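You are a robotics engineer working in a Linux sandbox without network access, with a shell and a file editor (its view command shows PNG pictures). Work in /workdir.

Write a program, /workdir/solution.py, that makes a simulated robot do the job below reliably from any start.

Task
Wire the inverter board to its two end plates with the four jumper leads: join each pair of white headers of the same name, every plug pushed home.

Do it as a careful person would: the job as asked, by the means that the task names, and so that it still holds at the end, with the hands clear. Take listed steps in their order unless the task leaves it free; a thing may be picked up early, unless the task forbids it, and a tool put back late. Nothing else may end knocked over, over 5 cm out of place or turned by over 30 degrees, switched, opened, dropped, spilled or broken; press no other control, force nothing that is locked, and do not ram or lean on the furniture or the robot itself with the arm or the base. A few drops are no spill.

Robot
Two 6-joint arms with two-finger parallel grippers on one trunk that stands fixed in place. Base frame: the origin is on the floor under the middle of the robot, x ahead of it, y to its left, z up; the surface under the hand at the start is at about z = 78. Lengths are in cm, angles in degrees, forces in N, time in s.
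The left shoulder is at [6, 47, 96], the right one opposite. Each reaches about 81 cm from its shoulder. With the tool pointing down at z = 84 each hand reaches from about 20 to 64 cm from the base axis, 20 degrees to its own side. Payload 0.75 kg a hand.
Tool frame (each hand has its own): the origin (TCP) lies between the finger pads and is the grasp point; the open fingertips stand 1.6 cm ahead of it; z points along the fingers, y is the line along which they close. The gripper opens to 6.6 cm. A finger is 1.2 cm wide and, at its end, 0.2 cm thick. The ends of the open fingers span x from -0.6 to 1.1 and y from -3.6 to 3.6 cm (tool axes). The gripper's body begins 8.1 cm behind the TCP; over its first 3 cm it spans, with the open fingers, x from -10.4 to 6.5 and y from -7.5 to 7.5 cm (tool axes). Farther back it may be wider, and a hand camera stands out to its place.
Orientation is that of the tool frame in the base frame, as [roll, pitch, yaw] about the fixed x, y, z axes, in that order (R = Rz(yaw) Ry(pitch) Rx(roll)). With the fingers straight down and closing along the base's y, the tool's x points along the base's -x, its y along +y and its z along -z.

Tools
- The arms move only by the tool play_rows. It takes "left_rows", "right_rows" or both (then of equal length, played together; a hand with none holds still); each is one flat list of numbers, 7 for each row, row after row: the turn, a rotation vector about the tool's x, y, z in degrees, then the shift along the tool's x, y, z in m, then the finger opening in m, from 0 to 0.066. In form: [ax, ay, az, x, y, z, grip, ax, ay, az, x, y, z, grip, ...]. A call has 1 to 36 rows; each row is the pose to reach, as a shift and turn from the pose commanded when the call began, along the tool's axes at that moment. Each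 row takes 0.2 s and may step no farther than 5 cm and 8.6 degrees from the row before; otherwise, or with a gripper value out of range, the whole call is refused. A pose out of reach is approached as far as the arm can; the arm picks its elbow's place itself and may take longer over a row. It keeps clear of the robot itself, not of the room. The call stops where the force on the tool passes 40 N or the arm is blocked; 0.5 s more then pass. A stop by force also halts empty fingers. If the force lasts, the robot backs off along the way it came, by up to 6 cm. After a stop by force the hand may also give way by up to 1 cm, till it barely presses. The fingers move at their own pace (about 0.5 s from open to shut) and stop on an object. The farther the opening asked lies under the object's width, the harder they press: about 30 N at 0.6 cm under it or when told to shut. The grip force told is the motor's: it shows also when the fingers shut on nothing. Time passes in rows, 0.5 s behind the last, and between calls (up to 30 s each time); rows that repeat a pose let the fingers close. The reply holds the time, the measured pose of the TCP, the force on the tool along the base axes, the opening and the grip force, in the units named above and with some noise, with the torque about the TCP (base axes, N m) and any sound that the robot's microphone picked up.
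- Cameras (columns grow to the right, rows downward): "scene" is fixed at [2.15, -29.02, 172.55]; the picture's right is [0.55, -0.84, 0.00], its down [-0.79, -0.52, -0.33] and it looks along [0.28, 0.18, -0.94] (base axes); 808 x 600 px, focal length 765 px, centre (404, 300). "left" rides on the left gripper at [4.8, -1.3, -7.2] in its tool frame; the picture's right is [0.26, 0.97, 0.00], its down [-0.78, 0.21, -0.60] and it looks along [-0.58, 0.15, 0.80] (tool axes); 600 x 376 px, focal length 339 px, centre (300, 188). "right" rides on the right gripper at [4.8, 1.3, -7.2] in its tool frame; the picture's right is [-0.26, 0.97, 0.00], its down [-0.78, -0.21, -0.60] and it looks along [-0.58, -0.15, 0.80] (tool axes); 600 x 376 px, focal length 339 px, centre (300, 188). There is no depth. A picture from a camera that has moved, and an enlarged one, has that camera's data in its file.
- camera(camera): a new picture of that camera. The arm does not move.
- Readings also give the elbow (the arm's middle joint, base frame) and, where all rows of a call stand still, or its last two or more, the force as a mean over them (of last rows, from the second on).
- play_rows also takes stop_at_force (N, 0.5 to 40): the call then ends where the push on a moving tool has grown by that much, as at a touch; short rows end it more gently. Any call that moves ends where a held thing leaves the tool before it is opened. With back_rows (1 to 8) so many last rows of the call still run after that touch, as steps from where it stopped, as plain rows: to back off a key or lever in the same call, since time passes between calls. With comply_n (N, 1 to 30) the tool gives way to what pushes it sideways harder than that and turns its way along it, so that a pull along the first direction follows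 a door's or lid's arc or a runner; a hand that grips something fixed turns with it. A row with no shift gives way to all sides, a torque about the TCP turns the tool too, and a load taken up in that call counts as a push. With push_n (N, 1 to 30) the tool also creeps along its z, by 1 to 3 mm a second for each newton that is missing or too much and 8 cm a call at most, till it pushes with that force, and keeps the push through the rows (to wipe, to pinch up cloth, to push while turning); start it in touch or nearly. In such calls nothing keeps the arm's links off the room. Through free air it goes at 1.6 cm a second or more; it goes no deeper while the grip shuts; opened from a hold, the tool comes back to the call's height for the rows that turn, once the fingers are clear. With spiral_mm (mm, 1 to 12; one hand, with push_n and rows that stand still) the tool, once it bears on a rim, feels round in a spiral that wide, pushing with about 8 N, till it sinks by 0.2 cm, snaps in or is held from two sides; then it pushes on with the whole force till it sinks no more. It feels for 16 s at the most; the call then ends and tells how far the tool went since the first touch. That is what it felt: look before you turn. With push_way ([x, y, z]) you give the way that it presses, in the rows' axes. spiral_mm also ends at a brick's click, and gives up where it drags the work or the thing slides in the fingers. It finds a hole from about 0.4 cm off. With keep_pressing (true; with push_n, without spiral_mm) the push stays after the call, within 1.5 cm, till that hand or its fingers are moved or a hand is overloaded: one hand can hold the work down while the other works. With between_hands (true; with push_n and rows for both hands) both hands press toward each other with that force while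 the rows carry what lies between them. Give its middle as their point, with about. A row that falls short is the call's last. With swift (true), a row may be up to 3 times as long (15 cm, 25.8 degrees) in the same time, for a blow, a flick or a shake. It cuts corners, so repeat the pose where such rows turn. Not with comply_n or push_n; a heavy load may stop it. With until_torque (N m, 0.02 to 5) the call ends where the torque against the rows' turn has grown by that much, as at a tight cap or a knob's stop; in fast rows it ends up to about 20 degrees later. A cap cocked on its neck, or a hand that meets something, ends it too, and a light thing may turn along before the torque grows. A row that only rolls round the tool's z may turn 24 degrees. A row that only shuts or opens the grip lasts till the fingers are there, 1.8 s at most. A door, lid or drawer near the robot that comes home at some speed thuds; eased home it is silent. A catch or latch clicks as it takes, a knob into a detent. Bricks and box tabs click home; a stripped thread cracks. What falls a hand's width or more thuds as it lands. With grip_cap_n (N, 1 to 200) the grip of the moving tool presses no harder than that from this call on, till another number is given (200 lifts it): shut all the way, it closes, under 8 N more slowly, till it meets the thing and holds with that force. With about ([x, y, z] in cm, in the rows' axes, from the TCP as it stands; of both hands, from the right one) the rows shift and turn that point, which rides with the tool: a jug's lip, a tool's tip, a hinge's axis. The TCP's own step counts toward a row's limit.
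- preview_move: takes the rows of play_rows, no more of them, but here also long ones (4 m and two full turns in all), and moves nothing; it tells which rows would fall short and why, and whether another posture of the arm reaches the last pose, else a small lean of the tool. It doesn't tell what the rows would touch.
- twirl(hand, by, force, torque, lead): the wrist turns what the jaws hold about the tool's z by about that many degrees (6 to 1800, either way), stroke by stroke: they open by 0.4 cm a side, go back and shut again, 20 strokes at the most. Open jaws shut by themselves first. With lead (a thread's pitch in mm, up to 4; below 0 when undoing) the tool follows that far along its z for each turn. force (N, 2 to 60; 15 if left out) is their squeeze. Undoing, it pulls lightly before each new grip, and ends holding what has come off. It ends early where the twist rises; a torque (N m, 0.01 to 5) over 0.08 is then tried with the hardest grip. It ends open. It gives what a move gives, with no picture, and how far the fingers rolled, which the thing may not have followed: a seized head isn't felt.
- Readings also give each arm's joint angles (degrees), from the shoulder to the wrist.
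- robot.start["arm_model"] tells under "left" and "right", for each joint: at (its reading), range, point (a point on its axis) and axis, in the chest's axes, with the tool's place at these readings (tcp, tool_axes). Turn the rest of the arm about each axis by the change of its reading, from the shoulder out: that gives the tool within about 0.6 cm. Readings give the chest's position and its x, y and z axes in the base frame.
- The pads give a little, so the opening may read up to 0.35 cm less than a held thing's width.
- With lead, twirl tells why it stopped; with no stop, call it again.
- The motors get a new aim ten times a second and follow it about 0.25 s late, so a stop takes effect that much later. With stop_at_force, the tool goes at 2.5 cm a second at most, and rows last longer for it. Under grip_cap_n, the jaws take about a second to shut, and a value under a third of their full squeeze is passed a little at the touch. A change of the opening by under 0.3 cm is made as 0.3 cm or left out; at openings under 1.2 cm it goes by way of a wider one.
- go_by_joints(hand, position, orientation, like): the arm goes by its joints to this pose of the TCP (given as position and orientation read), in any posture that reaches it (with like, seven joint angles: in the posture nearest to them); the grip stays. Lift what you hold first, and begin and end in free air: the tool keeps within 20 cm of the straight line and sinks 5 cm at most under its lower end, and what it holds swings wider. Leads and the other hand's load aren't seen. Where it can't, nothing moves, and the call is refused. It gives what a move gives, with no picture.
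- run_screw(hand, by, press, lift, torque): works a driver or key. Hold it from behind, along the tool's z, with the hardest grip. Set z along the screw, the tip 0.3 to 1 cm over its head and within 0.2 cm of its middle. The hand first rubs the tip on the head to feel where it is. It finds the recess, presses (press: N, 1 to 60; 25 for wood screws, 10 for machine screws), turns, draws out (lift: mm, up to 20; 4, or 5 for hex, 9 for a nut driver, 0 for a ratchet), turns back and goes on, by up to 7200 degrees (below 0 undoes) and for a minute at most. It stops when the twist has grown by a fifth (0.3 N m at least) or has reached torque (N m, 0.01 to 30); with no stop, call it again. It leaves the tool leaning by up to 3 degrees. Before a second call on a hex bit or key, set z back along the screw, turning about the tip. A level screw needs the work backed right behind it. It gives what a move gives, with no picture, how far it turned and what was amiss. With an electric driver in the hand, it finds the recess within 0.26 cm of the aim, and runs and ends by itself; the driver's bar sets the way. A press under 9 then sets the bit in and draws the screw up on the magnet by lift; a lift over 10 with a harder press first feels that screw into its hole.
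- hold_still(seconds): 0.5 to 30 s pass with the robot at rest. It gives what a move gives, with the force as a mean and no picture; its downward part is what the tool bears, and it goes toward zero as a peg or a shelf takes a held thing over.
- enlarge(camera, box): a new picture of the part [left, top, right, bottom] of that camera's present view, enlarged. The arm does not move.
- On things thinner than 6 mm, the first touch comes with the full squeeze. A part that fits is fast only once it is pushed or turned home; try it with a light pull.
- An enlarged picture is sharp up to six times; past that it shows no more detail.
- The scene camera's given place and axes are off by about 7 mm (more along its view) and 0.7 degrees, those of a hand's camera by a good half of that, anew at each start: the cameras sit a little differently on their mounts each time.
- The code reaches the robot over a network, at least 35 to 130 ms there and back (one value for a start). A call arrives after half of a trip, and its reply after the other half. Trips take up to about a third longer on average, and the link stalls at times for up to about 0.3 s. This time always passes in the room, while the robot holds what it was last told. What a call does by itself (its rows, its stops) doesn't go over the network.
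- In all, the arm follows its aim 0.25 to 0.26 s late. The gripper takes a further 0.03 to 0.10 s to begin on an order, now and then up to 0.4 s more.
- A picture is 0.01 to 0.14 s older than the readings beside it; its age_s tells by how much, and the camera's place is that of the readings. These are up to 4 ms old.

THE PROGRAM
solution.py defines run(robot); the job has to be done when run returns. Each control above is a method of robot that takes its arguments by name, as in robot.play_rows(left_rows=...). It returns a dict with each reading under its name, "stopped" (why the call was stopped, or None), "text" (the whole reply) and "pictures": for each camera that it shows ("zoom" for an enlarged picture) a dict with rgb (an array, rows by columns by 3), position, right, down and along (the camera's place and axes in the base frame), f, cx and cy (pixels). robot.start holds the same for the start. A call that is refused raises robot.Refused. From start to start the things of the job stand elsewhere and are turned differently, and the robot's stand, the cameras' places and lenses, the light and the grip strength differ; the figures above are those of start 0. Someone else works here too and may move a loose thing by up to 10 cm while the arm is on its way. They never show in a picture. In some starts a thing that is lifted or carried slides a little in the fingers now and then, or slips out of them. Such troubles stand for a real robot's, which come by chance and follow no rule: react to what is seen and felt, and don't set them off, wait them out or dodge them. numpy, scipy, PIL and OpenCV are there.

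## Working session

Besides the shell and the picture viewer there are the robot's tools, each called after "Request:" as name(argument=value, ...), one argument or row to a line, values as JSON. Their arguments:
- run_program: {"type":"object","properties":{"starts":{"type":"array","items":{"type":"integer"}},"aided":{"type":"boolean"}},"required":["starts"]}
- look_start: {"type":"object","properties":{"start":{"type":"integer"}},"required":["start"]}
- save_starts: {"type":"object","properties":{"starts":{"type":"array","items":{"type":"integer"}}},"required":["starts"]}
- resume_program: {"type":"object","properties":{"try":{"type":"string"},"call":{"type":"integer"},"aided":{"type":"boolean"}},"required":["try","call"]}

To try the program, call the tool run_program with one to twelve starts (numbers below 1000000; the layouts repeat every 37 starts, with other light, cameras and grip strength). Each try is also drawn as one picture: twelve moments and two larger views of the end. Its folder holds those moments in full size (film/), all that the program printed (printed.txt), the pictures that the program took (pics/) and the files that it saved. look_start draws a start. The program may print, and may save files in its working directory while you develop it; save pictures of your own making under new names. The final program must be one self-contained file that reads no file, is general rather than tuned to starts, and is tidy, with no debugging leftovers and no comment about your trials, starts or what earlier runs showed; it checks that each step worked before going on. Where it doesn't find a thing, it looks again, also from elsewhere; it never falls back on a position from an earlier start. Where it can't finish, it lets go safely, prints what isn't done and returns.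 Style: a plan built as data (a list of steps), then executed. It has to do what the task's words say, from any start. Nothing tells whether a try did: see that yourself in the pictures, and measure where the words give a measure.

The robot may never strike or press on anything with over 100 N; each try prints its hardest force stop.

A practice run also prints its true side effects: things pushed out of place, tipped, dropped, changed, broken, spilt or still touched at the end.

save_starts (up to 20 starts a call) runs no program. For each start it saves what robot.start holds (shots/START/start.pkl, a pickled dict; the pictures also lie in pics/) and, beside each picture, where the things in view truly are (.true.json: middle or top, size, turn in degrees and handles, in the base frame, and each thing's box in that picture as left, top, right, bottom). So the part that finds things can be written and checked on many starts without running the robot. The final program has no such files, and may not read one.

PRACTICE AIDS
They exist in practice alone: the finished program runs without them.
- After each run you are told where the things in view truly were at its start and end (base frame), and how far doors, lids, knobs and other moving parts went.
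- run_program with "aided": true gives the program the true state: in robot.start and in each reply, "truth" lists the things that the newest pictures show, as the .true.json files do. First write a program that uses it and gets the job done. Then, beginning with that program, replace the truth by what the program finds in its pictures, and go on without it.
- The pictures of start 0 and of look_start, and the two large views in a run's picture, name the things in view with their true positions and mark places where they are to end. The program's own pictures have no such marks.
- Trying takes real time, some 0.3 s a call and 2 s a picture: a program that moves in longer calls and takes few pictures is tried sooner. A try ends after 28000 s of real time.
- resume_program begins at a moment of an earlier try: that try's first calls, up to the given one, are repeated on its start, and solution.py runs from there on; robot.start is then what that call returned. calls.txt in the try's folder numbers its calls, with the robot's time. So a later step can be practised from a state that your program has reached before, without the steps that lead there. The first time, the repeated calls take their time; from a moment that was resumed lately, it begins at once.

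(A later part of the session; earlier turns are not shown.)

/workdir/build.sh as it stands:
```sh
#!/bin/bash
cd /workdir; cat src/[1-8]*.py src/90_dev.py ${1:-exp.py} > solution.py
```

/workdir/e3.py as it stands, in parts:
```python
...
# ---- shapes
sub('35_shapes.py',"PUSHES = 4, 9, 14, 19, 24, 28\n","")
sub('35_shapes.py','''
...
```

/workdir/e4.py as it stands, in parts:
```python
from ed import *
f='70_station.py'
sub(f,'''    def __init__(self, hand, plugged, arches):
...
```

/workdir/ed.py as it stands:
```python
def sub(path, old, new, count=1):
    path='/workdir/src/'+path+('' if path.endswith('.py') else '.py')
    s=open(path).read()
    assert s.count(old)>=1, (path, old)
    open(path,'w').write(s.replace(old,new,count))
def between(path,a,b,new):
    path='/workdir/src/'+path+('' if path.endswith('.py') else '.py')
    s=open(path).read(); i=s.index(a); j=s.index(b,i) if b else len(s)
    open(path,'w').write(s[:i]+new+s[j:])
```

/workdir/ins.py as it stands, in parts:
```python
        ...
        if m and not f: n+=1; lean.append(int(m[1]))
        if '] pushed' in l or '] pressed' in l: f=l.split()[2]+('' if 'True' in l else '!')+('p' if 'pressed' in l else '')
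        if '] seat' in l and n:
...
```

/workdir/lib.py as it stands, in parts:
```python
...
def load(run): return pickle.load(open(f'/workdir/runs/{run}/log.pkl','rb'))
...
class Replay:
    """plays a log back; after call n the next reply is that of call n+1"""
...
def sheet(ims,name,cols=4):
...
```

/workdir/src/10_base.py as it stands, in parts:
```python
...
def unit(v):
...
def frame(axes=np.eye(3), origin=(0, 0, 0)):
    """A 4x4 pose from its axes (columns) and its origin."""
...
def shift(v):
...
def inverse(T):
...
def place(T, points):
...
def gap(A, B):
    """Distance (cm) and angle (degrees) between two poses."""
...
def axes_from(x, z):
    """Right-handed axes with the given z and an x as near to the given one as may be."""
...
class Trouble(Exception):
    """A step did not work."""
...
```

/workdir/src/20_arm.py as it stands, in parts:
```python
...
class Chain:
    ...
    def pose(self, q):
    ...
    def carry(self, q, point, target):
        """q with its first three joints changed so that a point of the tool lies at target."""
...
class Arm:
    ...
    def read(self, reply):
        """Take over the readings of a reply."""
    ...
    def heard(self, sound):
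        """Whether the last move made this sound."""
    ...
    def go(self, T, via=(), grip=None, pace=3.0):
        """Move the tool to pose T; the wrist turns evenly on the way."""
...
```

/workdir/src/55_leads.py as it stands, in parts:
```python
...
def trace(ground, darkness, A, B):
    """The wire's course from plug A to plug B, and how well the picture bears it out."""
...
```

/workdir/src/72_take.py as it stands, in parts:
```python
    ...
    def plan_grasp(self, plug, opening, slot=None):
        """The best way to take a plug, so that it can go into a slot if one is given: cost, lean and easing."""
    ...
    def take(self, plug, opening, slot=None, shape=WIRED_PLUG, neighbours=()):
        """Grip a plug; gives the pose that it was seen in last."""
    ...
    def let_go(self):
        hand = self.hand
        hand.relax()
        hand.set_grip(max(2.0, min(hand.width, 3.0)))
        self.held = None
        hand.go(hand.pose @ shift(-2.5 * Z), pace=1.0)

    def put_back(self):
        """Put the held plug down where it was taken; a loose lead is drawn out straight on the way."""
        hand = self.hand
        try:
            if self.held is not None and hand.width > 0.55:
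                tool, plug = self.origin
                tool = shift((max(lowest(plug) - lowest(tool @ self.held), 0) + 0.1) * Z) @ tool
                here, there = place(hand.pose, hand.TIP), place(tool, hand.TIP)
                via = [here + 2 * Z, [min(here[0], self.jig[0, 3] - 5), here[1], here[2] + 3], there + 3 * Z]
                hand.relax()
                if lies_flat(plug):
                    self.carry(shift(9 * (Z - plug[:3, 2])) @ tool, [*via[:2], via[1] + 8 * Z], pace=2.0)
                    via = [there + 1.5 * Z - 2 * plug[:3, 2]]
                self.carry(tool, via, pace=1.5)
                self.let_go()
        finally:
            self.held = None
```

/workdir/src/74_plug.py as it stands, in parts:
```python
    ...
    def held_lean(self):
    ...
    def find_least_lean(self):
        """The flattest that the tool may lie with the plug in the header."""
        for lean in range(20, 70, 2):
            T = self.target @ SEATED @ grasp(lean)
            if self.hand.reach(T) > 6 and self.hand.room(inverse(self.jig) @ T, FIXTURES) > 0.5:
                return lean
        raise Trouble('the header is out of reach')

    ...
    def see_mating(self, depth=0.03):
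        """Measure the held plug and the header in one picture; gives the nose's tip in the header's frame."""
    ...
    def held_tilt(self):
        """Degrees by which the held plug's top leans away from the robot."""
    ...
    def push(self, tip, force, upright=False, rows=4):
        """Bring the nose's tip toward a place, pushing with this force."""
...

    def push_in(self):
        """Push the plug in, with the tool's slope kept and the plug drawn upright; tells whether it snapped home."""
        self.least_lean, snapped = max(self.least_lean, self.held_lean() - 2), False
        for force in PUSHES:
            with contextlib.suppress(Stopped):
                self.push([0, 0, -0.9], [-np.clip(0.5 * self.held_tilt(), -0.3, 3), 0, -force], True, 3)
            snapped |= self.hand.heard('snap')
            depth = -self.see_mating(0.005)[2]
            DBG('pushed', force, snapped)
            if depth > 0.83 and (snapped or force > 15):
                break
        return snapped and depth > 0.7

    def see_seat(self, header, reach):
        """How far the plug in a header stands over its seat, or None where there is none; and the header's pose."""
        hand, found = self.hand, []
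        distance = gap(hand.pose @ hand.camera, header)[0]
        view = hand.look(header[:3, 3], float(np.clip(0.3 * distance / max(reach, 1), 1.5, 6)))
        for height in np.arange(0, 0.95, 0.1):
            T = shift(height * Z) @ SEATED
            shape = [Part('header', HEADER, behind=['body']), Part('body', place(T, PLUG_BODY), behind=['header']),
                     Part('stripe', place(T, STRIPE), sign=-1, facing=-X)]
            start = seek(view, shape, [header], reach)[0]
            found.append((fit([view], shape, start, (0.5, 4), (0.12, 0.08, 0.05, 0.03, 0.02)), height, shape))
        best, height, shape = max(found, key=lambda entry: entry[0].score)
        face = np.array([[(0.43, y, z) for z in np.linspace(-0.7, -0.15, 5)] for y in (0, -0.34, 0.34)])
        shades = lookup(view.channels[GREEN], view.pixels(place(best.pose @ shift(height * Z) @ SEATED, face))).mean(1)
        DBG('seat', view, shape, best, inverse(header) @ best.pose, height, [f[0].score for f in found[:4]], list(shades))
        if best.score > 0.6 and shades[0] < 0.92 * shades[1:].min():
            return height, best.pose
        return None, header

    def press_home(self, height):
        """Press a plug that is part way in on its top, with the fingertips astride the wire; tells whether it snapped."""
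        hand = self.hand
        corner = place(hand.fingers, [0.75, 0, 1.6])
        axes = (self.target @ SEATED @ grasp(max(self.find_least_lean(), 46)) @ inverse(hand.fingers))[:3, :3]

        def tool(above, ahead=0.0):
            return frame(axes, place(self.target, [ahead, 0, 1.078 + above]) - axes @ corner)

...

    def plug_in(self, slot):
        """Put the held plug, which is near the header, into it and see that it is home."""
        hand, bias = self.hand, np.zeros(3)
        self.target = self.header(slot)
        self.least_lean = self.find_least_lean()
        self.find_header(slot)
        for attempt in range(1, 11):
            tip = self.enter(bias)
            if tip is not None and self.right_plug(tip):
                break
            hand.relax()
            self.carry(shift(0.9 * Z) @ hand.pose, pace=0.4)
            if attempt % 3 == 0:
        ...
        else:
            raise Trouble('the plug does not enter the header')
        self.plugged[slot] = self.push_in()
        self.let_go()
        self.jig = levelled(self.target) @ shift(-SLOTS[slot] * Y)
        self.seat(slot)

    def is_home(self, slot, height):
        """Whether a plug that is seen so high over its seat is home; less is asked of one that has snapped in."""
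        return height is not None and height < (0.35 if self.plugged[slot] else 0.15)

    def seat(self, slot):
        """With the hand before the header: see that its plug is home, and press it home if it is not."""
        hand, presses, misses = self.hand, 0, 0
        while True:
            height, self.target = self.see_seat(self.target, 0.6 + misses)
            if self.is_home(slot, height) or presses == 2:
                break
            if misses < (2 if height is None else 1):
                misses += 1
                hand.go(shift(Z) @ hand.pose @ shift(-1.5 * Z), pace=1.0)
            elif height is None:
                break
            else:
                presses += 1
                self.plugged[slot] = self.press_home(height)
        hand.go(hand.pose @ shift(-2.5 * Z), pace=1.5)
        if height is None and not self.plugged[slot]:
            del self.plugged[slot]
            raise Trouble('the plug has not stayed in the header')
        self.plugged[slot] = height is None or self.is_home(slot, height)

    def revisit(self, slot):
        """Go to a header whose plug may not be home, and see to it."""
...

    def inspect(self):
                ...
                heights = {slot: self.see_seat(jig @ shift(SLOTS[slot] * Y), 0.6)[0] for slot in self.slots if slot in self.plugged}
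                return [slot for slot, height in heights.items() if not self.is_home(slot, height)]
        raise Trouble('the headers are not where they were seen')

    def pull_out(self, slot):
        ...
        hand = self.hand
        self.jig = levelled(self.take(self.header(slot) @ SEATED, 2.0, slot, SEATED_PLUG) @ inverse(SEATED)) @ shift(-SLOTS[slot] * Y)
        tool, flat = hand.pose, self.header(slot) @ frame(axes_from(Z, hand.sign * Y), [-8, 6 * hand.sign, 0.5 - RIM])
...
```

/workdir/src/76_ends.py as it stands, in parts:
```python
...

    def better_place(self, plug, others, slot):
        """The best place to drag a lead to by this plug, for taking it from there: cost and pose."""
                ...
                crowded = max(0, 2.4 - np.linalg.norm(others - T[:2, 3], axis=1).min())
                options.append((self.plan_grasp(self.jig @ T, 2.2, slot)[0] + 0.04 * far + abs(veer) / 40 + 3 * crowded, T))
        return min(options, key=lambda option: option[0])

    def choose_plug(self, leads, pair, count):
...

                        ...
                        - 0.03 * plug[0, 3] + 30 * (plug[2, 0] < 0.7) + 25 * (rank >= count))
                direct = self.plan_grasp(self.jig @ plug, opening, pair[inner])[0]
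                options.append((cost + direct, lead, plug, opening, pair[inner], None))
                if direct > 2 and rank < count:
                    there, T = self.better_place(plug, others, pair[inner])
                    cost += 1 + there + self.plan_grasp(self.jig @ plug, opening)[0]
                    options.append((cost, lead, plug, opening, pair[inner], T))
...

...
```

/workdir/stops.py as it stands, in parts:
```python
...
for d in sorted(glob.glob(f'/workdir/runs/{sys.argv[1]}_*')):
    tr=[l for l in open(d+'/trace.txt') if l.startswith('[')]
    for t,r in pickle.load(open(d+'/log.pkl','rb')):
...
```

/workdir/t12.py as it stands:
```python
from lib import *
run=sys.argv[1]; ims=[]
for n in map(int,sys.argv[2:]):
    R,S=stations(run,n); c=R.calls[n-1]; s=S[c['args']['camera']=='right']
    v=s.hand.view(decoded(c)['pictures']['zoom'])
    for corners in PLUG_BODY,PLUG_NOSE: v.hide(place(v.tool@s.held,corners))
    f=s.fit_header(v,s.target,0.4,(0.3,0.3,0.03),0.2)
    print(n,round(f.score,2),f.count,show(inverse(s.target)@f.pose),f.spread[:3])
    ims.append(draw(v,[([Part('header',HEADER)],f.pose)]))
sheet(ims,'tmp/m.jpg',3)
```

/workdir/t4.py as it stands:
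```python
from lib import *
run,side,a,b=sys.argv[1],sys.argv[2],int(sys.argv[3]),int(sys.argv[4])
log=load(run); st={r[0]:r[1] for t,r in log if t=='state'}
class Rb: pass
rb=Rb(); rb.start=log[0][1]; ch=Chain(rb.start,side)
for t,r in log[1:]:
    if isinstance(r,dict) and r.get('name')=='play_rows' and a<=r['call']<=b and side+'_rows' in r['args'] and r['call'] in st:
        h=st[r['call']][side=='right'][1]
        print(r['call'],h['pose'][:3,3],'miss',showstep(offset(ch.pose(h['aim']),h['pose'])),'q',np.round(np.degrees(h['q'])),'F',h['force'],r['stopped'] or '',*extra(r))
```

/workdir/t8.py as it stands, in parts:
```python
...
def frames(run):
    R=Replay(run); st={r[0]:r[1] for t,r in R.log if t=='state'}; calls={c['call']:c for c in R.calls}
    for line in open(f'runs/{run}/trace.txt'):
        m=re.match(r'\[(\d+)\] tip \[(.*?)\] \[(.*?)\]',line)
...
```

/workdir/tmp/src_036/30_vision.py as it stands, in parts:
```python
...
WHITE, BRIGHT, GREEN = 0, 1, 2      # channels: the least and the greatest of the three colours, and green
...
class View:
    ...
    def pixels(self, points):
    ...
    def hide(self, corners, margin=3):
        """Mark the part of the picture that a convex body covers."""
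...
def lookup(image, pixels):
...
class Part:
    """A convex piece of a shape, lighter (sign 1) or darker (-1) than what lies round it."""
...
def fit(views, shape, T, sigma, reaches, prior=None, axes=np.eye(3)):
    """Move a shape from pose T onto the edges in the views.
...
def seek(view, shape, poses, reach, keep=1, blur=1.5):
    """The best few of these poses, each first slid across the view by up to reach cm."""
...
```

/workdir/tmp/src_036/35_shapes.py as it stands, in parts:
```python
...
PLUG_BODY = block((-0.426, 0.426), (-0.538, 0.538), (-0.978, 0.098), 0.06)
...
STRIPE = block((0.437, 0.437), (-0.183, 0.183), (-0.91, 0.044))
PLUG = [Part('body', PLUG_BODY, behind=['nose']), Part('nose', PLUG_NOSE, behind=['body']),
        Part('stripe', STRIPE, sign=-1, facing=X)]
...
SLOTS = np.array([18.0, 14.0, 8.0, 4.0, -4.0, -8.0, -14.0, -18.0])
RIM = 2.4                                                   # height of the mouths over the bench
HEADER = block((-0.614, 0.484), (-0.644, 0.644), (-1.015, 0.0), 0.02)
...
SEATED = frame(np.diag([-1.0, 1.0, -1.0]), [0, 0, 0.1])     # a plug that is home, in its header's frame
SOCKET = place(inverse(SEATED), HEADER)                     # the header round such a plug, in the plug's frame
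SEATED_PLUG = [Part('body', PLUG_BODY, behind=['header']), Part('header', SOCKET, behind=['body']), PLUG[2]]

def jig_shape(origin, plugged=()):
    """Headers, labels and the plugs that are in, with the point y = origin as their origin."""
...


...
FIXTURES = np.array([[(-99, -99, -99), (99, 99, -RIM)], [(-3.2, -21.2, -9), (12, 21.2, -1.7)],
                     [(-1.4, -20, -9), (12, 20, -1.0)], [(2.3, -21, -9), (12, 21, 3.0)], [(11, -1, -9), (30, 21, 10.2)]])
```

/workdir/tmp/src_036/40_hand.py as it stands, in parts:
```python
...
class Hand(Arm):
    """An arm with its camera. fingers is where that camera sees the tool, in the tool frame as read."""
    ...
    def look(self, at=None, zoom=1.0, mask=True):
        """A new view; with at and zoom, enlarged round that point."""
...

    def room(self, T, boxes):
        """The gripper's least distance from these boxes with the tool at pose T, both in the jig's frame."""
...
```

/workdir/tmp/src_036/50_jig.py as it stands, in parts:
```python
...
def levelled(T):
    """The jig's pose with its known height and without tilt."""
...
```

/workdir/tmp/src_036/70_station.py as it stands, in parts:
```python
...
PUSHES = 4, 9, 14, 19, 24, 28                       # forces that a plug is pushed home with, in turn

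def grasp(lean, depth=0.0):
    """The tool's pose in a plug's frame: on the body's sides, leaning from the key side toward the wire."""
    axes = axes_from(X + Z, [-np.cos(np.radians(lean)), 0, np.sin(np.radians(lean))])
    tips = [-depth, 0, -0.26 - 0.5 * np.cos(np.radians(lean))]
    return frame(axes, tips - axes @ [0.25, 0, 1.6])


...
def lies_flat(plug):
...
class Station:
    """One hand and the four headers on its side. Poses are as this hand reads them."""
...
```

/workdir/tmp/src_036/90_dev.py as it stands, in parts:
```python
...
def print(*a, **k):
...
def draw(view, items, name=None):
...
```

```bash
cd /workdir && python t12.py 037_start7 71 75 79 87 >/dev/null; python mont.py tmp/m2.jpg 3 0.85 runs/037_start7/dbg_092_seat.jpg runs/037_start7/dbg_473_seat.jpg runs/037_start7/dbg_474_seat.jpg;  python mont.py tmp/m3.jpg 1 0.85 tmp/m.jpg tmp/m2.jpg; python t4.py 037_start7 left 66 92 | cut -c1-150
```

```text
67 [36.77 23.69 83.07] miss [ 0.18 -0.17  0.55 -0.4  -0.55 -0.19] q [  50.   13.  138. -103.   27.  146.] F [-1.6  4.9  4.1] 
69 [36.92 23.69 82.9 ] miss [-0.23  0.01  0.35  0.12 -0.64 -0.33] q [  50.   13.  138. -104.   27.  146.] F [-13.4   8.9  10.8] 
70 [36.97 23.68 82.81] miss [ 0.18 -0.08  0.72 -0.4  -1.   -0.09] q [  50.   14.  138. -105.   27.  147.] F [-9.4  6.8 13.5] 
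72 [36.66 23.29 82.4 ] miss [ 0.39 -0.57  0.88 -0.95 -1.11 -0.23] q [  57.   20.  139. -113.   44.  159.] F [-2.7  0.3 12.3] 
74 [36.47 23.16 82.18] miss [ 0.37 -0.19  0.81 -0.59 -1.14 -0.01] q [  60.   24.  140. -115.   52.  164.] F [-3.3  0.4 12.7] 
76 [36.53 23.11 81.98] miss [ 0.19 -0.05  1.1   0.15 -1.54 -0.19] q [  61.   26.  139. -114.   55.  165.] F [-11.7  10.2  20.8] 
78 [36.59 23.11 81.78] miss [ 0.44 -0.13  1.52 -0.56 -2.36  0.22] q [  61.   28.  139. -115.   57.  167.] F [-12.4  11.3  27.1] 
80 [36.62 23.09 81.7 ] miss [ 0.97 -0.66  2.27 -1.46 -3.55 -0.03] q [  61.   28.  139. -115.   57.  168.] F [-8.4  3.2 31.1] 
82 [36.62 23.09 81.69] miss [ 1.2  -0.59  2.69 -1.58 -4.25 -0.1 ] q [  61.   28.  139. -115.   57.  167.] F [-6.9  9.7 36.6] 
84 [36.61 23.08 81.73] miss [ 0. -0. -0.  0. -0. -0.] q [  61.   28.  139. -115.   57.  167.] F [-2.4  0.4  0.8] stopped in row 2 (left hand): the for
86 [36.62 23.07 81.74] miss [ 0. -0.  0.  0. -0. -0.] q [  61.   28.  138. -114.   57.  167.] F [-1.5 -1.7 -0.4] stopped in row 5 (left hand): the for
88 [36.62 23.07 81.74] miss [ 0.   -0.    0.    0.04 -0.    0.09] q [  61.   28.  138. -114.   57.  167.] F [-1.9 -1.7 -0.4]  stops so far: 2, the har
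89 [36.61 23.07 81.75] miss [-0.01 -0.    0.01  0.   -0.   -0.1 ] q [  61.   28.  138. -114.   57.  167.] F [-2.2  0.4  1.6]  stops so far: 2, the har
90 [36.62 23.04 81.74] miss [ 0.   -0.03  0.   -0.26  0.   -0.14] q [  61.   28.  138. -114.   57.  167.] F [-1.8  0.5  1.1]  stops so far: 2, the har
91 [34.42 23.3  82.83] miss [ 0.12  0.07 -0.39  0.18  0.78  0.21] q [  65.   24.  141. -109.   58.  166.] F [  3.   -5.4 -10.1]  stops so far: 2, the 
```

View /workdir/tmp/m3.jpg

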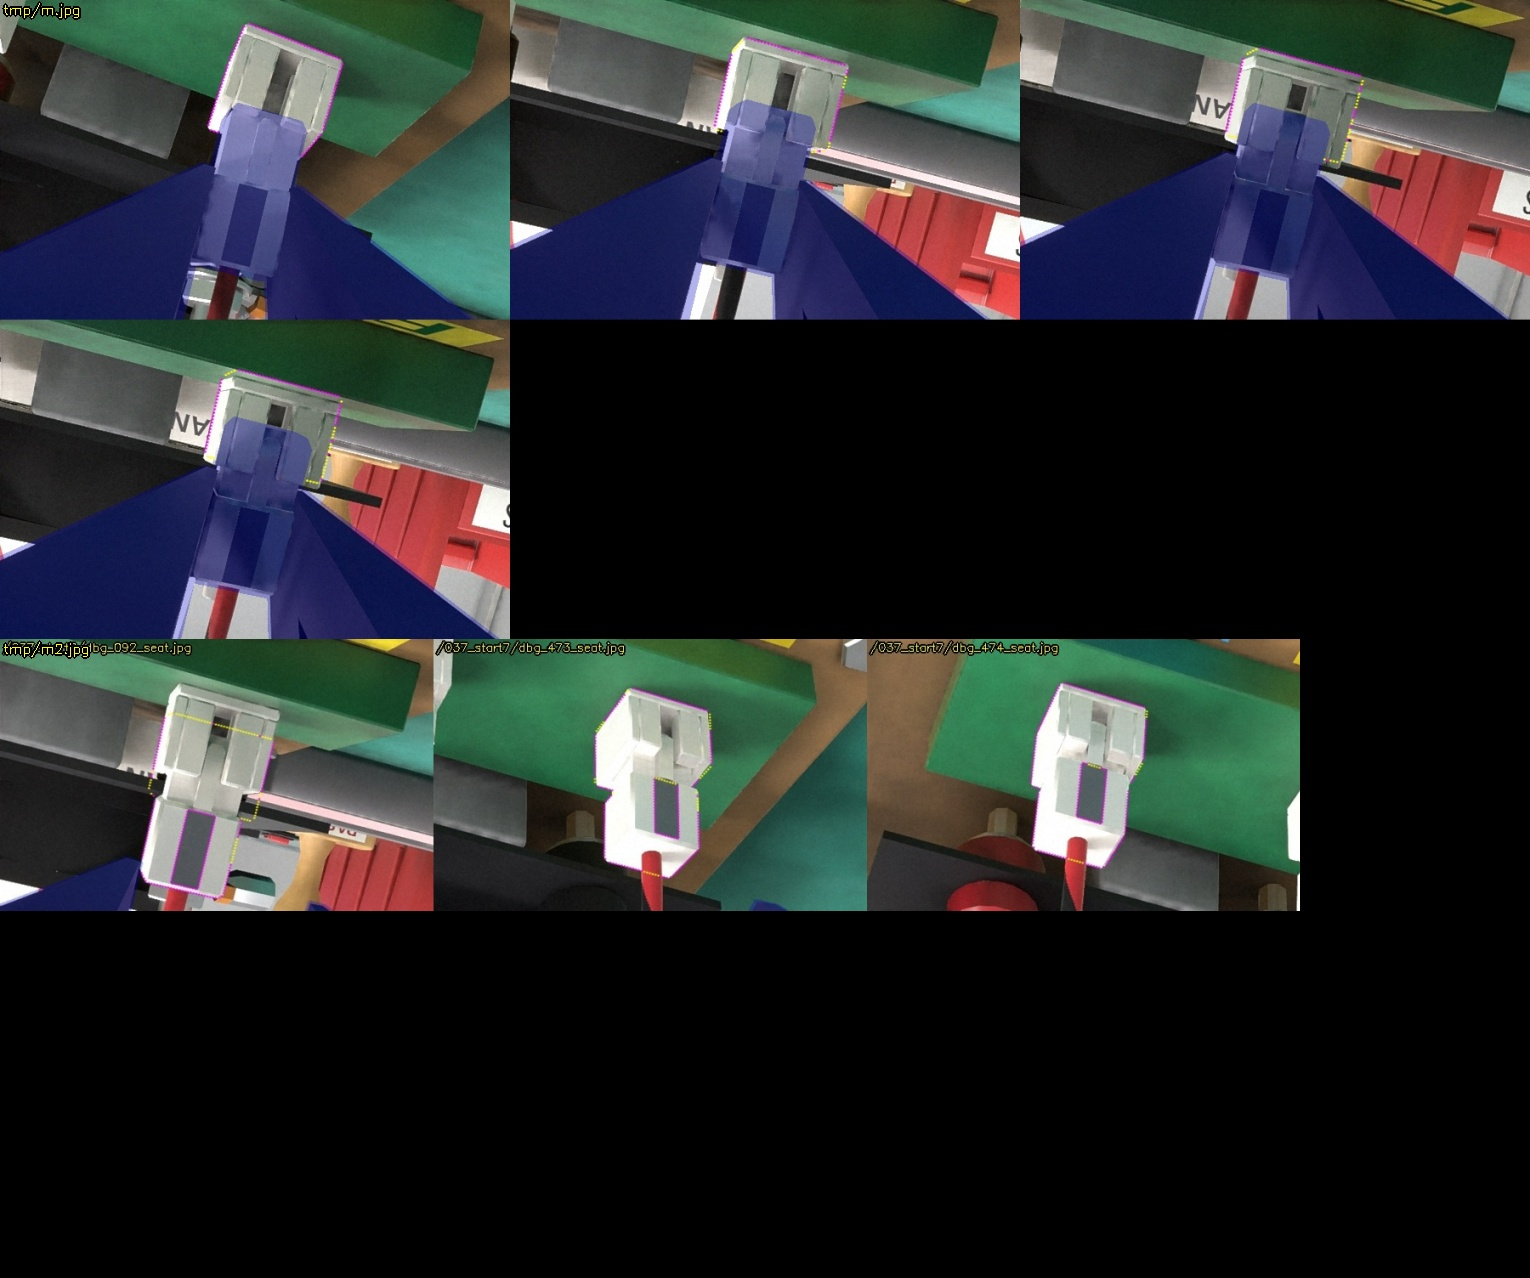

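```bash
cd /workdir && cat > t14.py <<'E'
from lib import *
import re
rows=[]
for d in sorted(sum([glob.glob(f'runs/{a}_*') for a in sys.argv[1:]],[])):
    run=d[5:]; tr=[l for l in open(d+'/trace.txt') if l.startswith('[')]
    st={r[0]:r[1] for t,r in load(run) if t=='state'}
    groups=[]
    for i,l in enumerate(tr):
        if '] pushed' in l:
            n=int(l[1:l.index(']')]); f=int(l.split()[2])
            if f==4: groups.append([])
            tip=[float(x) for x in re.findall(r'-?\d+\.?\d*',tr[i-1].split('tip')[1])]
            groups[-1].append((n,f,'True' in l,tip))
    for g in groups:
        def corner(n):
            for a,b in st[n]:
                if a['held'] is not None:
                    c=place(inverse(a['held'])@b['fingers'],[0.75,0,1.6]); cam=place(inverse(a['target'])@b['pose']@b['camera'],[0,0,0])
                    return c,cam[2]+2.4,b['sign']
        c0,_,s=corner(g[0][0]-2); c1,cam,_=corner(g[-1][0])
        snap=next((f for n,f,sn,t in g if sn),0)
        rows.append((c1[2],f"{run} {g[0][0]} {'LR'[s<0]} corner {c0[[0,2]]} -> {c1[[0,2]]} cam {cam:.1f} snap {snap} last {g[-1][1]} depth {g[-1][3][2]} tilt {g[-1][3][4]} lean {g[0][3][7]}->{g[-1][3][7]} F {g[-1][3][10]}"))
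rows.sort(reverse=True)
for r in rows[:14]: print(r[1])
print(np.percentile([r[0] for r in rows],[0,10,50,90,100]),len(rows))
E
python t14.py 036 037
```

```text
037_start7 77 L corner [0.13 0.22] -> [-0.03  0.34] cam 2.5 snap 0 last 28 depth -0.49 tilt 5.58 lean 27.0->20.0 F -0.4
037_start7 199 L corner [0.04 0.03] -> [-0.11  0.13] cam 1.7 snap 19 last 28 depth -0.72 tilt 4.82 lean 17.0->17.0 F 2.0
037_start2 155 L corner [ 0.16 -0.07] -> [-0.01  0.13] cam 1.8 snap 19 last 28 depth -0.71 tilt 4.14 lean 17.0->18.0 F -1.3
036_start4 529 R corner [ 0.14 -0.03] -> [-0.02  0.09] cam 5.1 snap 19 last 24 depth -0.83 tilt 3.98 lean 39.0->34.0 F 30.7
037_start3 62 L corner [0.16 0.05] -> [0.17 0.06] cam 4.8 snap 14 last 14 depth -0.89 tilt -0.03 lean 40.0->37.0 F 18.2
037_start3 163 L corner [ 0.08 -0.11] -> [0.08 0.05] cam 3.9 snap 19 last 28 depth -0.67 tilt -0.37 lean 30.0->32.0 F 34.8
036_start4 444 R corner [ 0.22 -0.38] -> [-0.02  0.05] cam 4.7 snap 24 last 24 depth -0.85 tilt 2.18 lean 34.0->33.0 F 28.9
037_start4 227 L corner [-0.03 -0.22] -> [-0.01  0.05] cam 1.8 snap 14 last 28 depth -0.81 tilt 1.72 lean 17.0->20.0 F 29.9
037_start6 71 L corner [ 0.05 -0.16] -> [-0.1   0.04] cam 2.9 snap 19 last 28 depth -0.72 tilt 2.06 lean 23.0->21.0 F 1.3
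037_start4 392 R corner [ 0.11 -0.3 ] -> [-0.    0.03] cam 5.7 snap 19 last 28 depth -0.82 tilt 4.57 lean 42.0->37.0 F 34.3
037_start4 89 L corner [ 0.06 -0.15] -> [0.07 0.03] cam 1.9 snap 4 last 24 depth -0.83 tilt 0.62 lean 20.0->22.0 F 33.9
037_start4 298 R corner [ 0.13 -0.09] -> [0.01 0.01] cam 5.1 snap 14 last 14 depth -0.84 tilt 2.98 lean 38.0->35.0 F 22.7
037_start18 72 L corner [ 0.09 -0.17] -> [-0.03 -0.01] cam 3.9 snap 14 last 19 depth -0.85 tilt 3.75 lean 28.0->26.0 F 30.5
037_start6 193 L corner [ 0.13 -0.03] -> [ 0.11 -0.01] cam 5.5 snap 14 last 14 depth -0.86 tilt 0.33 lean 41.0->40.0 F 18.1
[-0.53 -0.4  -0.17  0.03  0.34] 95
```

```bash
cd /workdir && cat > t15.py <<'E'
from lib import *
import re
rows=[]
for d in sorted(sum([glob.glob(f'runs/{a}_*') for a in sys.argv[1:]],[])):
    run=d[5:]; tr=[l for l in open(d+'/trace.txt') if l.startswith('[')]
    st={r[0]:r[1] for t,r in load(run) if t=='state'}
    def corner(n):
        for a,b in st[n]:
            if a['held'] is not None:
                h=a['held']; return [*place(inverse(h)@b['fingers'],[0.75,0,1.6])[[0,2]],np.degrees(np.arctan2(h[2,2],-h[2,0]))],lies_flat(a['origin'][1])
    cur=None
    for l in tr:
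        n=int(l[1:l.index(']')]); w=l.split()
        if w[1]=='grip': cur={'flat':corner(n)[1],'grip':corner(n)[0],'run':f'{run} {n}'}
        elif cur and n in st and corner(n):
            if w[1]=='held': cur.setdefault('held',corner(n)[0])
            if w[1]=='tip': cur.setdefault('tip',corner(n)[0]); 
            if w[1]=='tip' and 'push' not in cur: cur['before']=cur.get('last'); cur['last']=corner(n)[0]
            if w[1]=='pushed':
                if 'push' not in cur and 'held' in cur: rows.append(cur)
                cur['push']=corner(n)[0]
for flat in True,False:
    print('flat',flat)
    for k in 'grip','held','tip','before','push':
        a=np.array([r[k] for r in rows if r['flat']==flat]); print(k,len(a),'mean',a.mean(0),'sd',a.std(0),'max z',a[:,1].max().round(2))
for r in sorted(rows,key=lambda r:-r['push'][1])[:5]: print(r['run'],*[np.round(r[k],2) for k in ('grip','held','tip','before','push')])
E
python t15.py 036 037
```

```text
flat True
grip 49 mean [ 0.22 -0.32 35.23] sd [0.11 0.08 6.47] max z -0.11
held 49 mean [ 0.21 -0.3  34.7 ] sd [0.1  0.15 6.38] max z 0.14
tip 49 mean [ 0.19 -0.3  34.68] sd [0.1  0.15 6.37] max z 0.14
before 49 mean [ 0.14 -0.27 30.73] sd [0.09 0.15 6.85] max z 0.22
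push 49 mean [ 0.09 -0.19 29.01] sd [0.1  0.19 6.5 ] max z 0.34
flat False
grip 46 mean [ 0.23 -0.27 48.54] sd [0.08 0.1  4.21] max z -0.1
held 46 mean [ 0.21 -0.25 47.54] sd [0.08 0.11 5.08] max z -0.08
tip 46 mean [ 0.18 -0.25 47.49] sd [0.09 0.12 5.11] max z -0.06
before 46 mean [ 0.12 -0.21 44.44] sd [0.1  0.12 5.84] max z -0.03
push 46 mean [ 0.09 -0.17 42.64] sd [0.11 0.13 6.66] max z 0.09
037_start7 44 [ 0.28 -0.11 38.42] [ 0.3   0.14 38.27] [ 0.29  0.14 38.15] [ 0.13  0.22 28.63] [-0.03  0.34 20.44]
037_start7 157 [ 0.04 -0.22 26.95] [ 0.05 -0.05 26.56] [ 0.04 -0.05 26.47] [ 0.04  0.03 20.36] [-0.11  0.13 16.71]
037_start2 122 [ 0.25 -0.25 31.39] [ 0.23 -0.14 32.94] [ 0.29 -0.15 29.2 ] [ 0.16 -0.07 22.35] [-0.01  0.13 17.72]
036_start4 469 [ 0.34 -0.15 48.31] [ 0.31 -0.13 48.04] [ 0.26 -0.11 47.73] [ 0.14 -0.03 39.59] [-0.02  0.09 33.89]
037_start3 41 [ 0.25 -0.2  37.78] [ 0.24  0.02 38.02] [ 0.17  0.03 37.22] [ 0.16  0.05 37.47] [ 0.17  0.06 37.04]
```

```bash
cd /workdir && grep -a -v "mating\|tip\|pushed\|header\|seat\|landed" runs/037_start8/trace.txt | awk -F'[][]' '$2>=290 && $2<=380' | cut -c1-220
```

```text
[319] jig 0.95 [49.41 -2.31 82.57  3.65  1.6  -2.33]
[319] leads 2 [(array([-5., -1.]), 2, 0.77, 0)]
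[319] options [(3.1, array([ -5.28, -11.12]), False), (4.04, array([ -5.28, -11.12]), True), (5.31, array([-4.91,  9.64]), False)]
[319] grasp 2.7 26 0
[321] plug 0.90 [-0.1   0.1  -0.38  2.12  1.89 -3.77]
[321] grasp inf 26 0
[321] TROUBLE the plug is out of reach
[324] TROUBLE the right hand cannot reach [ 43.7 -10.1  86.3]
[327] TROUBLE the right hand cannot reach [43.9 -9.8 86.6]
[338] face 0.93 [48.97 -2.52 79.96  2.59  0.72 -2.49]
[350] jig 0.96 [48.52 -2.69 81.55  3.21  2.63 -2.32]
[350] leads 2 [(array([-5., -1.]), 2, 0.77, 0)]
[350] options [(2.77, array([ -5.3 , -11.07]), False), (3.86, array([ -5.3 , -11.07]), True), (5.39, array([-4.92,  9.69]), False)]
[350] grasp 2.36 26 0
[352] plug 0.91 [-0.1   0.11 -0.35  1.66  2.45 -3.8 ]
[352] grasp inf 26 0
[352] TROUBLE the plug is out of reach
[361] jig 0.96 [50.12 -2.24 83.32  3.73  0.71 -2.37]
[361] leads 1 [(array([-5., -1.]), 1, 0.0, 0)]
[361] options [(3.04, array([ -5.26, -11.15]), False), (4.01, array([ -5.26, -11.15]), True)]
[361] grasp 2.64 26 0
[363] plug 0.90 [ 0.1   0.13 -0.48  2.59 -3.54 -2.88]
[363] grasp 2.12 26 0
[365] plug 0.95 [ 0.02 -0.12  0.1  -0.08 -0.39 -0.26]
[368] plug 0.96 [ 0.01 -0.06  0.02 -0.43  1.66 -0.11]
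[369] grip 0.95 30.8
[370] held 0.95 [ 0.01  0.11  0.08  0.48 -0.06  0.01]
[376] held 0.91 [ 0.03 -0.   -0.01  0.43 -0.5  -0.23]
```

```bash
cd /workdir && cat > tmp/e.py <<'E'
import sys; sys.path.insert(0,'/workdir')
from ed import *
between('35_shapes',"SOCKET = ","def jig_shape(",'''

def socketed(height):
    """A plug that stands so high over its seat, with the header round it."""
    header = place(inverse(SEATED), HEADER - height * Z)
    return [Part('body', PLUG_BODY, behind=['header']), Part('header', header, behind=['body']), PLUG[2]]


''')
sub('40_hand',"    def room(self, T, boxes):",'''    def retreat(self, distance):
        """Draw the fingers back along themselves, or else upward and toward the shoulder."""
        home = unit(self.chain.points[0] - self.pose[:3, 3])
        ways = [shift(distance * unit(way)) @ self.pose for way in (-self.pose[:3, 2], Z - self.pose[:3, 2] + home, Z + 2 * home)]
        self.go(next((T for T in ways if self.reach(T) > 2), ways[0]), pace=1.0)

    def room(self, T, boxes):''')
sub('72_take',"        hand.go(hand.pose @ shift(-2.5 * Z), pace=1.0)\n","        hand.retreat(2.5)\n")
sub('74_plug',"self.hand.room(inverse(self.jig) @ T, FIXTURES) > 0.5:","self.hand.room(inverse(self.jig) @ T, FIXTURES) > 0.9:")
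between('74_plug',"    def push_in(self):","    def plug_in(",'''    def push_in(self):
        """Push the plug in, with the tool's slope kept and the plug drawn upright; tells whether it snapped home."""
        hand, snapped = self.hand, False
        self.least_lean = max(self.least_lean, self.held_lean() - 2)
        for force in PUSHES:
            with contextlib.suppress(Stopped):
                self.push([0, 0, -0.9], [-np.clip(0.5 * self.held_tilt(), -0.3, 3), 0, -force], True, 3)
            pressed_on, snapped = snapped, snapped or hand.heard('snap')
            depth = -self.see_mating(0.005)[2]
            over_rim = place(inverse(self.target) @ hand.pose @ hand.fingers, [0.75, 0, 1.6])[2]
            DBG('pushed', force, snapped, over_rim)
            if pressed_on or hand.unsure or over_rim < 0.05 or depth > 0.83 and (snapped or force > 15):
                break
        return snapped and depth > 0.6

    def see_seat(self, header, reach):
        """How far the plug in a header stands over its seat, or None where there is none; and the header's pose."""
        hand, reaches = self.hand, (0.1, 0.06, 0.04, 0.02)
        distance = gap(hand.pose @ hand.camera, header)[0]
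        view = hand.look(header[:3, 3], float(np.clip(0.3 * distance / max(reach, 1), 1.5, 6)))
        tie = dict(sigma=((0.5, 0.5, 0.05 * reach), 0.7), axes=axes_from(Y, header[:3, 3] - view.eye))
        starts = [seek(view, socketed(height), [header @ shift(height * Z) @ SEATED], reach)[0] for height in (0, 0.3, 0.6)]
        plug = max((fit([view], [PLUG[0], PLUG[2]], T, reaches=reaches, **tie) for T in starts), key=lambda f: f.merit)
        face = np.array([[(0.43, y, z) for z in np.linspace(-0.7, -0.15, 5)] for y in (0, -0.34, 0.34)])
        shades = lookup(view.channels[GREEN], view.pixels(place(plug.pose, face))).mean(1)
        view.hide(place(plug.pose, PLUG_BODY))
        starts = [plug.pose @ inverse(SEATED) @ shift(-height * Z) for height in np.arange(0, 0.9, 0.15)]
        socket = max((fit([view], [Part('header', HEADER)], T, reaches=reaches, **tie) for T in starts), key=lambda f: f.merit)
        eye, stripe = place(inverse(socket.pose), [view.eye, place(plug.pose, STRIPE.mean(0))])
        seated = place(SEATED, STRIPE.mean(0))
        height = (eye + (stripe - eye) * (seated - eye)[0] / (stripe - eye)[0] - seated)[2]
        DBG('seat', view, [Part('header', HEADER)], socket, inverse(header) @ socket.pose, height, plug.score, list(shades))
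        if min(plug.score, socket.score) > 0.45 and shades[0] < 0.92 * shades[1:].min() and -0.2 < height < 0.9:
            return height, socket.pose
        return None, header

    def grip_in_header(self, slot, height):
        """Take hold of the plug that stands so high in the header last seen."""
        plug = self.take(self.target @ shift(height * Z) @ SEATED, 2.0, slot, socketed(height))
        self.target = plug @ inverse(SEATED) @ shift(-height * Z)
        self.jig = levelled(self.target) @ shift(-SLOTS[slot] * Y)
        self.origin = None

''')
between('74_plug',"    def seat(self, slot):","    def revisit(",'''    def seat(self, slot):
        """With the hand before the header: see that its plug is home, and push it again if it is not."""
        for pushes_left in 2, 1, 0:
            for reach in 0.6, 1.5, 3.0:
                height, self.target = self.see_seat(self.target, reach)
                self.hand.retreat(2.0)
                if height is not None:
                    break
            if height is None or self.is_home(slot, height) or not pushes_left:
                break
            self.plugged[slot] = False
            self.grip_in_header(slot, height)
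            self.least_lean = self.find_least_lean()
            self.see_mating()
            self.plugged[slot] = self.push_in()
            self.let_go()
        if height is None and not self.plugged[slot]:
            del self.plugged[slot]
            raise Trouble('the plug has not stayed in the header')
        self.plugged[slot] = height is None or self.is_home(slot, height)

''')
sub('74_plug',"(0.35 if self.plugged[slot] else 0.15)","(0.25 if self.plugged[slot] else 0.1)")
between('74_plug',"        self.jig = levelled(self.take(self.header(slot)","        with contextlib.suppress(Stopped):\n            for force in *PUSHES","""        self.target = self.header(slot)
        self.grip_in_header(slot, 0.0)
        tool, flat = hand.pose, self.header(slot) @ frame(axes_from(Z, hand.sign * Y), [-8, 6 * hand.sign, 0.5 - RIM])
""")
sub('74_plug',"""        del self.plugged[slot]
        self.carry(shift(3 * Z) @ tool)""","""        del self.plugged[slot]
        self.origin = flat @ grasp(40) @ inverse(hand.fingers), flat
        self.carry(shift(3 * Z) @ tool)""")
sub('72_take',"if self.held is not None and hand.width > 0.55:","if self.held is not None and self.origin is not None and hand.width > 0.55:")
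sub('74_plug',"""        self.plugged[slot] = self.push_in()
        self.let_go()
        self.jig""","""        self.plugged[slot], self.origin = False, None
        self.plugged[slot] = self.push_in()
        self.let_go()
        self.jig""")
# reach margin
sub('76_ends',"    def better_place(self",'''    def grasp_cost(self, plug, opening, slot=None):
        """The cost of taking a plug (jig's frame), were it a little farther off than it was seen."""
        plug = self.jig @ plug
        return self.plan_grasp(shift(1.2 * unit(plug[:3, 3] - self.hand.chain.points[0]) * [1, 1, 0]) @ plug, opening, slot)[0]

    def better_place(self''')
sub('76_ends',"self.plan_grasp(self.jig @ T, 2.2, slot)[0]","self.grasp_cost(T, 2.2, slot)")
sub('76_ends',"self.plan_grasp(self.jig @ plug, opening, pair[inner])[0]","self.grasp_cost(plug, opening, pair[inner])")
sub('76_ends',"cost += 1 + there + self.plan_grasp(self.jig @ plug, opening)[0]","cost += 0.7 + there + self.grasp_cost(plug, opening)")
sub('76_ends',"if direct > 2 and rank","if direct > 1.5 and rank")
E
python tmp/e.py && ./build.sh && python -c "import solution" && cat > t11.py <<'E'
from lib import *
import builtins
out=[]
def DBG(tag,view,shape,best,T,h,ps,sh): out.append((h,best.score,ps,sh[0]/min(sh[1:]),label,view,best))
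for d in sorted(sum([glob.glob(f'runs/{a}_*') for a in sys.argv[1:]],[])):
    run=d[5:]; lines=[l for l in open(f'runs/{run}/trace.txt') if l.startswith('[')]
    R=Replay(run); st={r[0]:r[1] for t,r in R.log if t=='state'}; R.calls={c['call']:c for c in R.calls}; R.calls=[R.calls.get(i+1) for i in range(max(R.calls))]
    k=0
    for l in lines:
        if '] face' in l:
            v=[float(x) for x in l.split('[')[2].split(']')[0].split()]; jig=frame(Rotation.from_rotvec(np.radians(v[3:])).as_matrix(),v[:3]); k=0; mode='face'
        elif '] pushed' in l or '] pressed' in l: mode='near'
        if '] seat' not in l: continue
        n=int(l[1:l.index(']')]); c=R.calls[n-1]; side=c['args']['camera']; a,b=st[n-1][side=='right']
        s=Station(Hand(R,side),{},{}); s.__dict__.update(a); s.hand.__dict__.update(b); R.n=n-1
        label=f'{run} {n} {mode}'
        if mode=='face':
            slots=[x for x in s.slots if x in s.plugged]; T=jig@shift(SLOTS[slots[k]]*Y); k+=1
        else: T=s.target
        s.see_seat(T,0.6)
        if abs(out[-1][0])<0.08 and out[-1][1]>0.6: out[-1]=out[-1][:5]
for mode in 'near','face':
    a=np.array([o[:4] for o in out if mode in o[4]]); builtins.print(mode,len(a)); builtins.print(np.percentile(a,[0,5,50,95,100],axis=0).T)
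bad=[o for o in out if len(o)>5]
for o in bad: builtins.print(o[4],np.round(o[:4],2))
sheet([cv2.resize(draw(o[5],[([Part('header',HEADER)],o[6].pose)]),None,fx=.5,fy=.5) for o in bad[:15]],'tmp/m.jpg',5)
E
python t11.py 036 037
```

```text
Traceback (most recent call last):
  File "/workdir/t11.py", line 21, in <module>
    if abs(out[-1][0])<0.08 and out[-1][1]>0.6: out[-1]=out[-1][:5]
           ~~~^^^^
IndexError: list index out of range
```

```bash
cd /workdir && sed -i 's/^for d in sorted(sum/import lib; lib.DBG=DBG\nfor d in sorted(sum/' t11.py && python t11.py 036 037
```

```text
Traceback (most recent call last):
  File "/workdir/t11.py", line 19, in <module>
    slots=[x for x in s.slots if x in s.plugged]; T=jig@shift(SLOTS[slots[k]]*Y); k+=1
                                                                    ~~~~~^^^
IndexError: list index out of range
```

View /workdir/tmp/m.jpg

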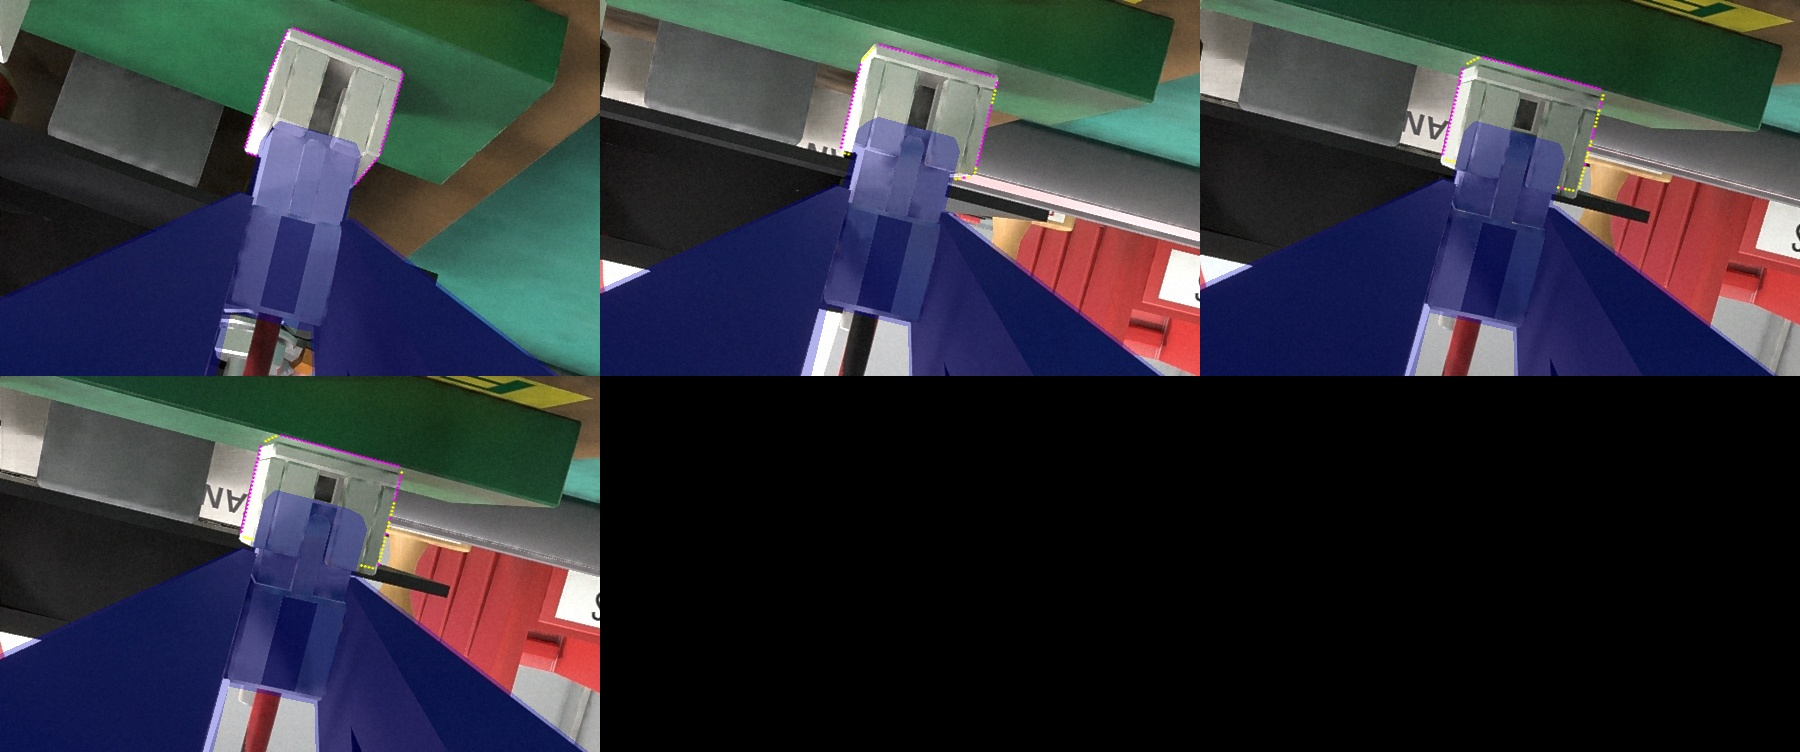

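```bash
cd /workdir && python - <<'E'
s=open('t11.py').read()
s=s.replace("        if mode=='face':\n","        if mode=='face' and k>=len([x for x in s.slots if x in s.plugged]): mode='near'; label+=' revisit'\n        if mode=='face':\n")
open('t11.py','w').write(s)
E
python t11.py 036 037
```

```text
near 97
[[-0.01  0.    0.02  0.05  0.33]
 [ 0.76  0.86  0.94  0.96  0.96]
 [ 0.63  0.73  0.83  0.91  0.94]
 [ 0.45  0.46  0.48  0.5   0.53]]
face 97
[[-0.03 -0.02  0.03  0.1   0.37]
 [ 0.55  0.9   0.95  0.96  0.96]
 [ 0.    0.57  0.64  0.75  0.82]
 [ 0.46  0.46  0.48  0.52  1.12]]
036_start5 442 face [0.09 0.94 0.57 0.47]
037_start18 454 face [0.08 0.95 0.65 0.48]
037_start18 457 face [0.31 0.94 0.   1.12]
037_start18 459 face revisit [0.2  0.55 0.45 0.48]
037_start2 170 near [0.14 0.79 0.88 0.48]
037_start2 471 face [0.15 0.95 0.6  0.46]
037_start7 92 near [0.33 0.76 0.78 0.47]
037_start7 214 near [0.16 0.88 0.9  0.46]
037_start7 473 face [0.37 0.95 0.57 0.47]
037_start7 474 face [0.17 0.95 0.6  0.47]
```

View /workdir/tmp/m.jpg

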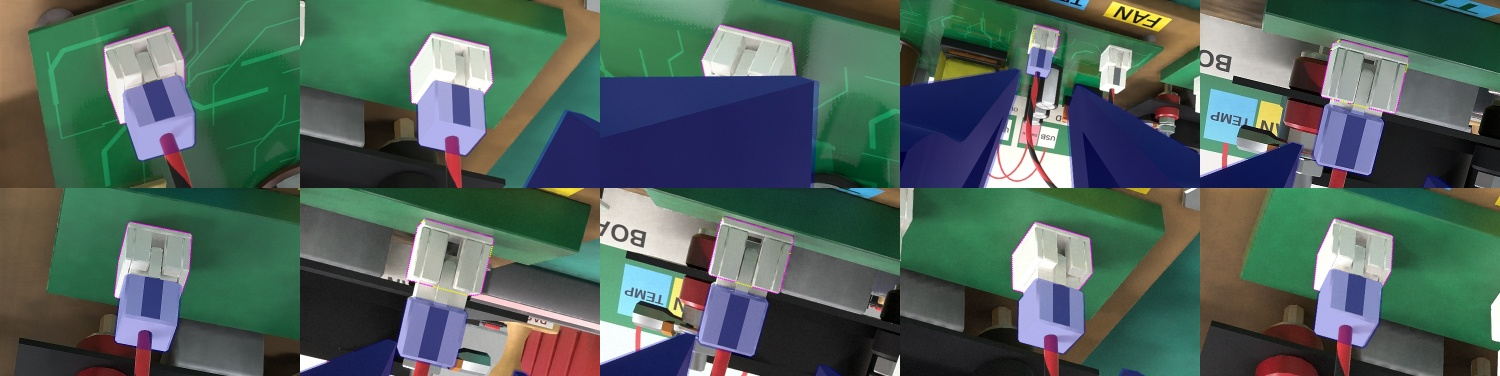

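```bash
cd /workdir && cat > tmp/e.py <<'E'
import sys; sys.path.insert(0,'/workdir')
from ed import *
between('74_plug',"    def is_home(self","    def seat(self","")
sub('74_plug',"if height is None or self.is_home(slot, height) or not pushes_left:","if height is None or height < HOME or not pushes_left:")
sub('74_plug',"self.plugged[slot] = height is None or self.is_home(slot, height)","self.plugged[slot] = height is None or height < HOME")
sub('74_plug',"if not self.is_home(slot, height)]","if height is None or height > HOME]")
sub('70_station',"\n\n\ndef grasp(","\nHOME = 0.1                                          # the most that a plug may stand over its seat\n\n\ndef grasp(")
E
python tmp/e.py && ./build.sh && python -c "import solution"; cat > ends.py <<'E'
# digest of a run: troubles, seat heights, stops
import pickle,sys,glob,re
for d in sorted(glob.glob(f'/workdir/runs/{sys.argv[1]}_*')):
    tr=[l for l in open(d+'/trace.txt') if l.startswith('[')]
    hs=[float(l.split(']')[2].split()[0]) for l in tr if '] seat' in l]
    ent=sum('] tip' in l for l in tr)
    print(d.split('/')[-1],'seats>0.08',[h for h in hs if h>0.08],'n',len(hs),'tips',ent,'grips',sum('] grip' in l for l in tr))
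    for l in tr:
        if 'TROUBLE' in l: print('   ',l.strip()[:110])
    for t,r in pickle.load(open(d+'/log.pkl','rb')):
        if isinstance(r,dict) and r.get('stopped'):
            prev=[l for l in tr if int(l[1:l.index(']')])<=r['call']-1][-1]
            print('    stop',r['call'],r['stopped'][15:60],'| after',prev[:36].strip())
E
```

```text
(no output)
```

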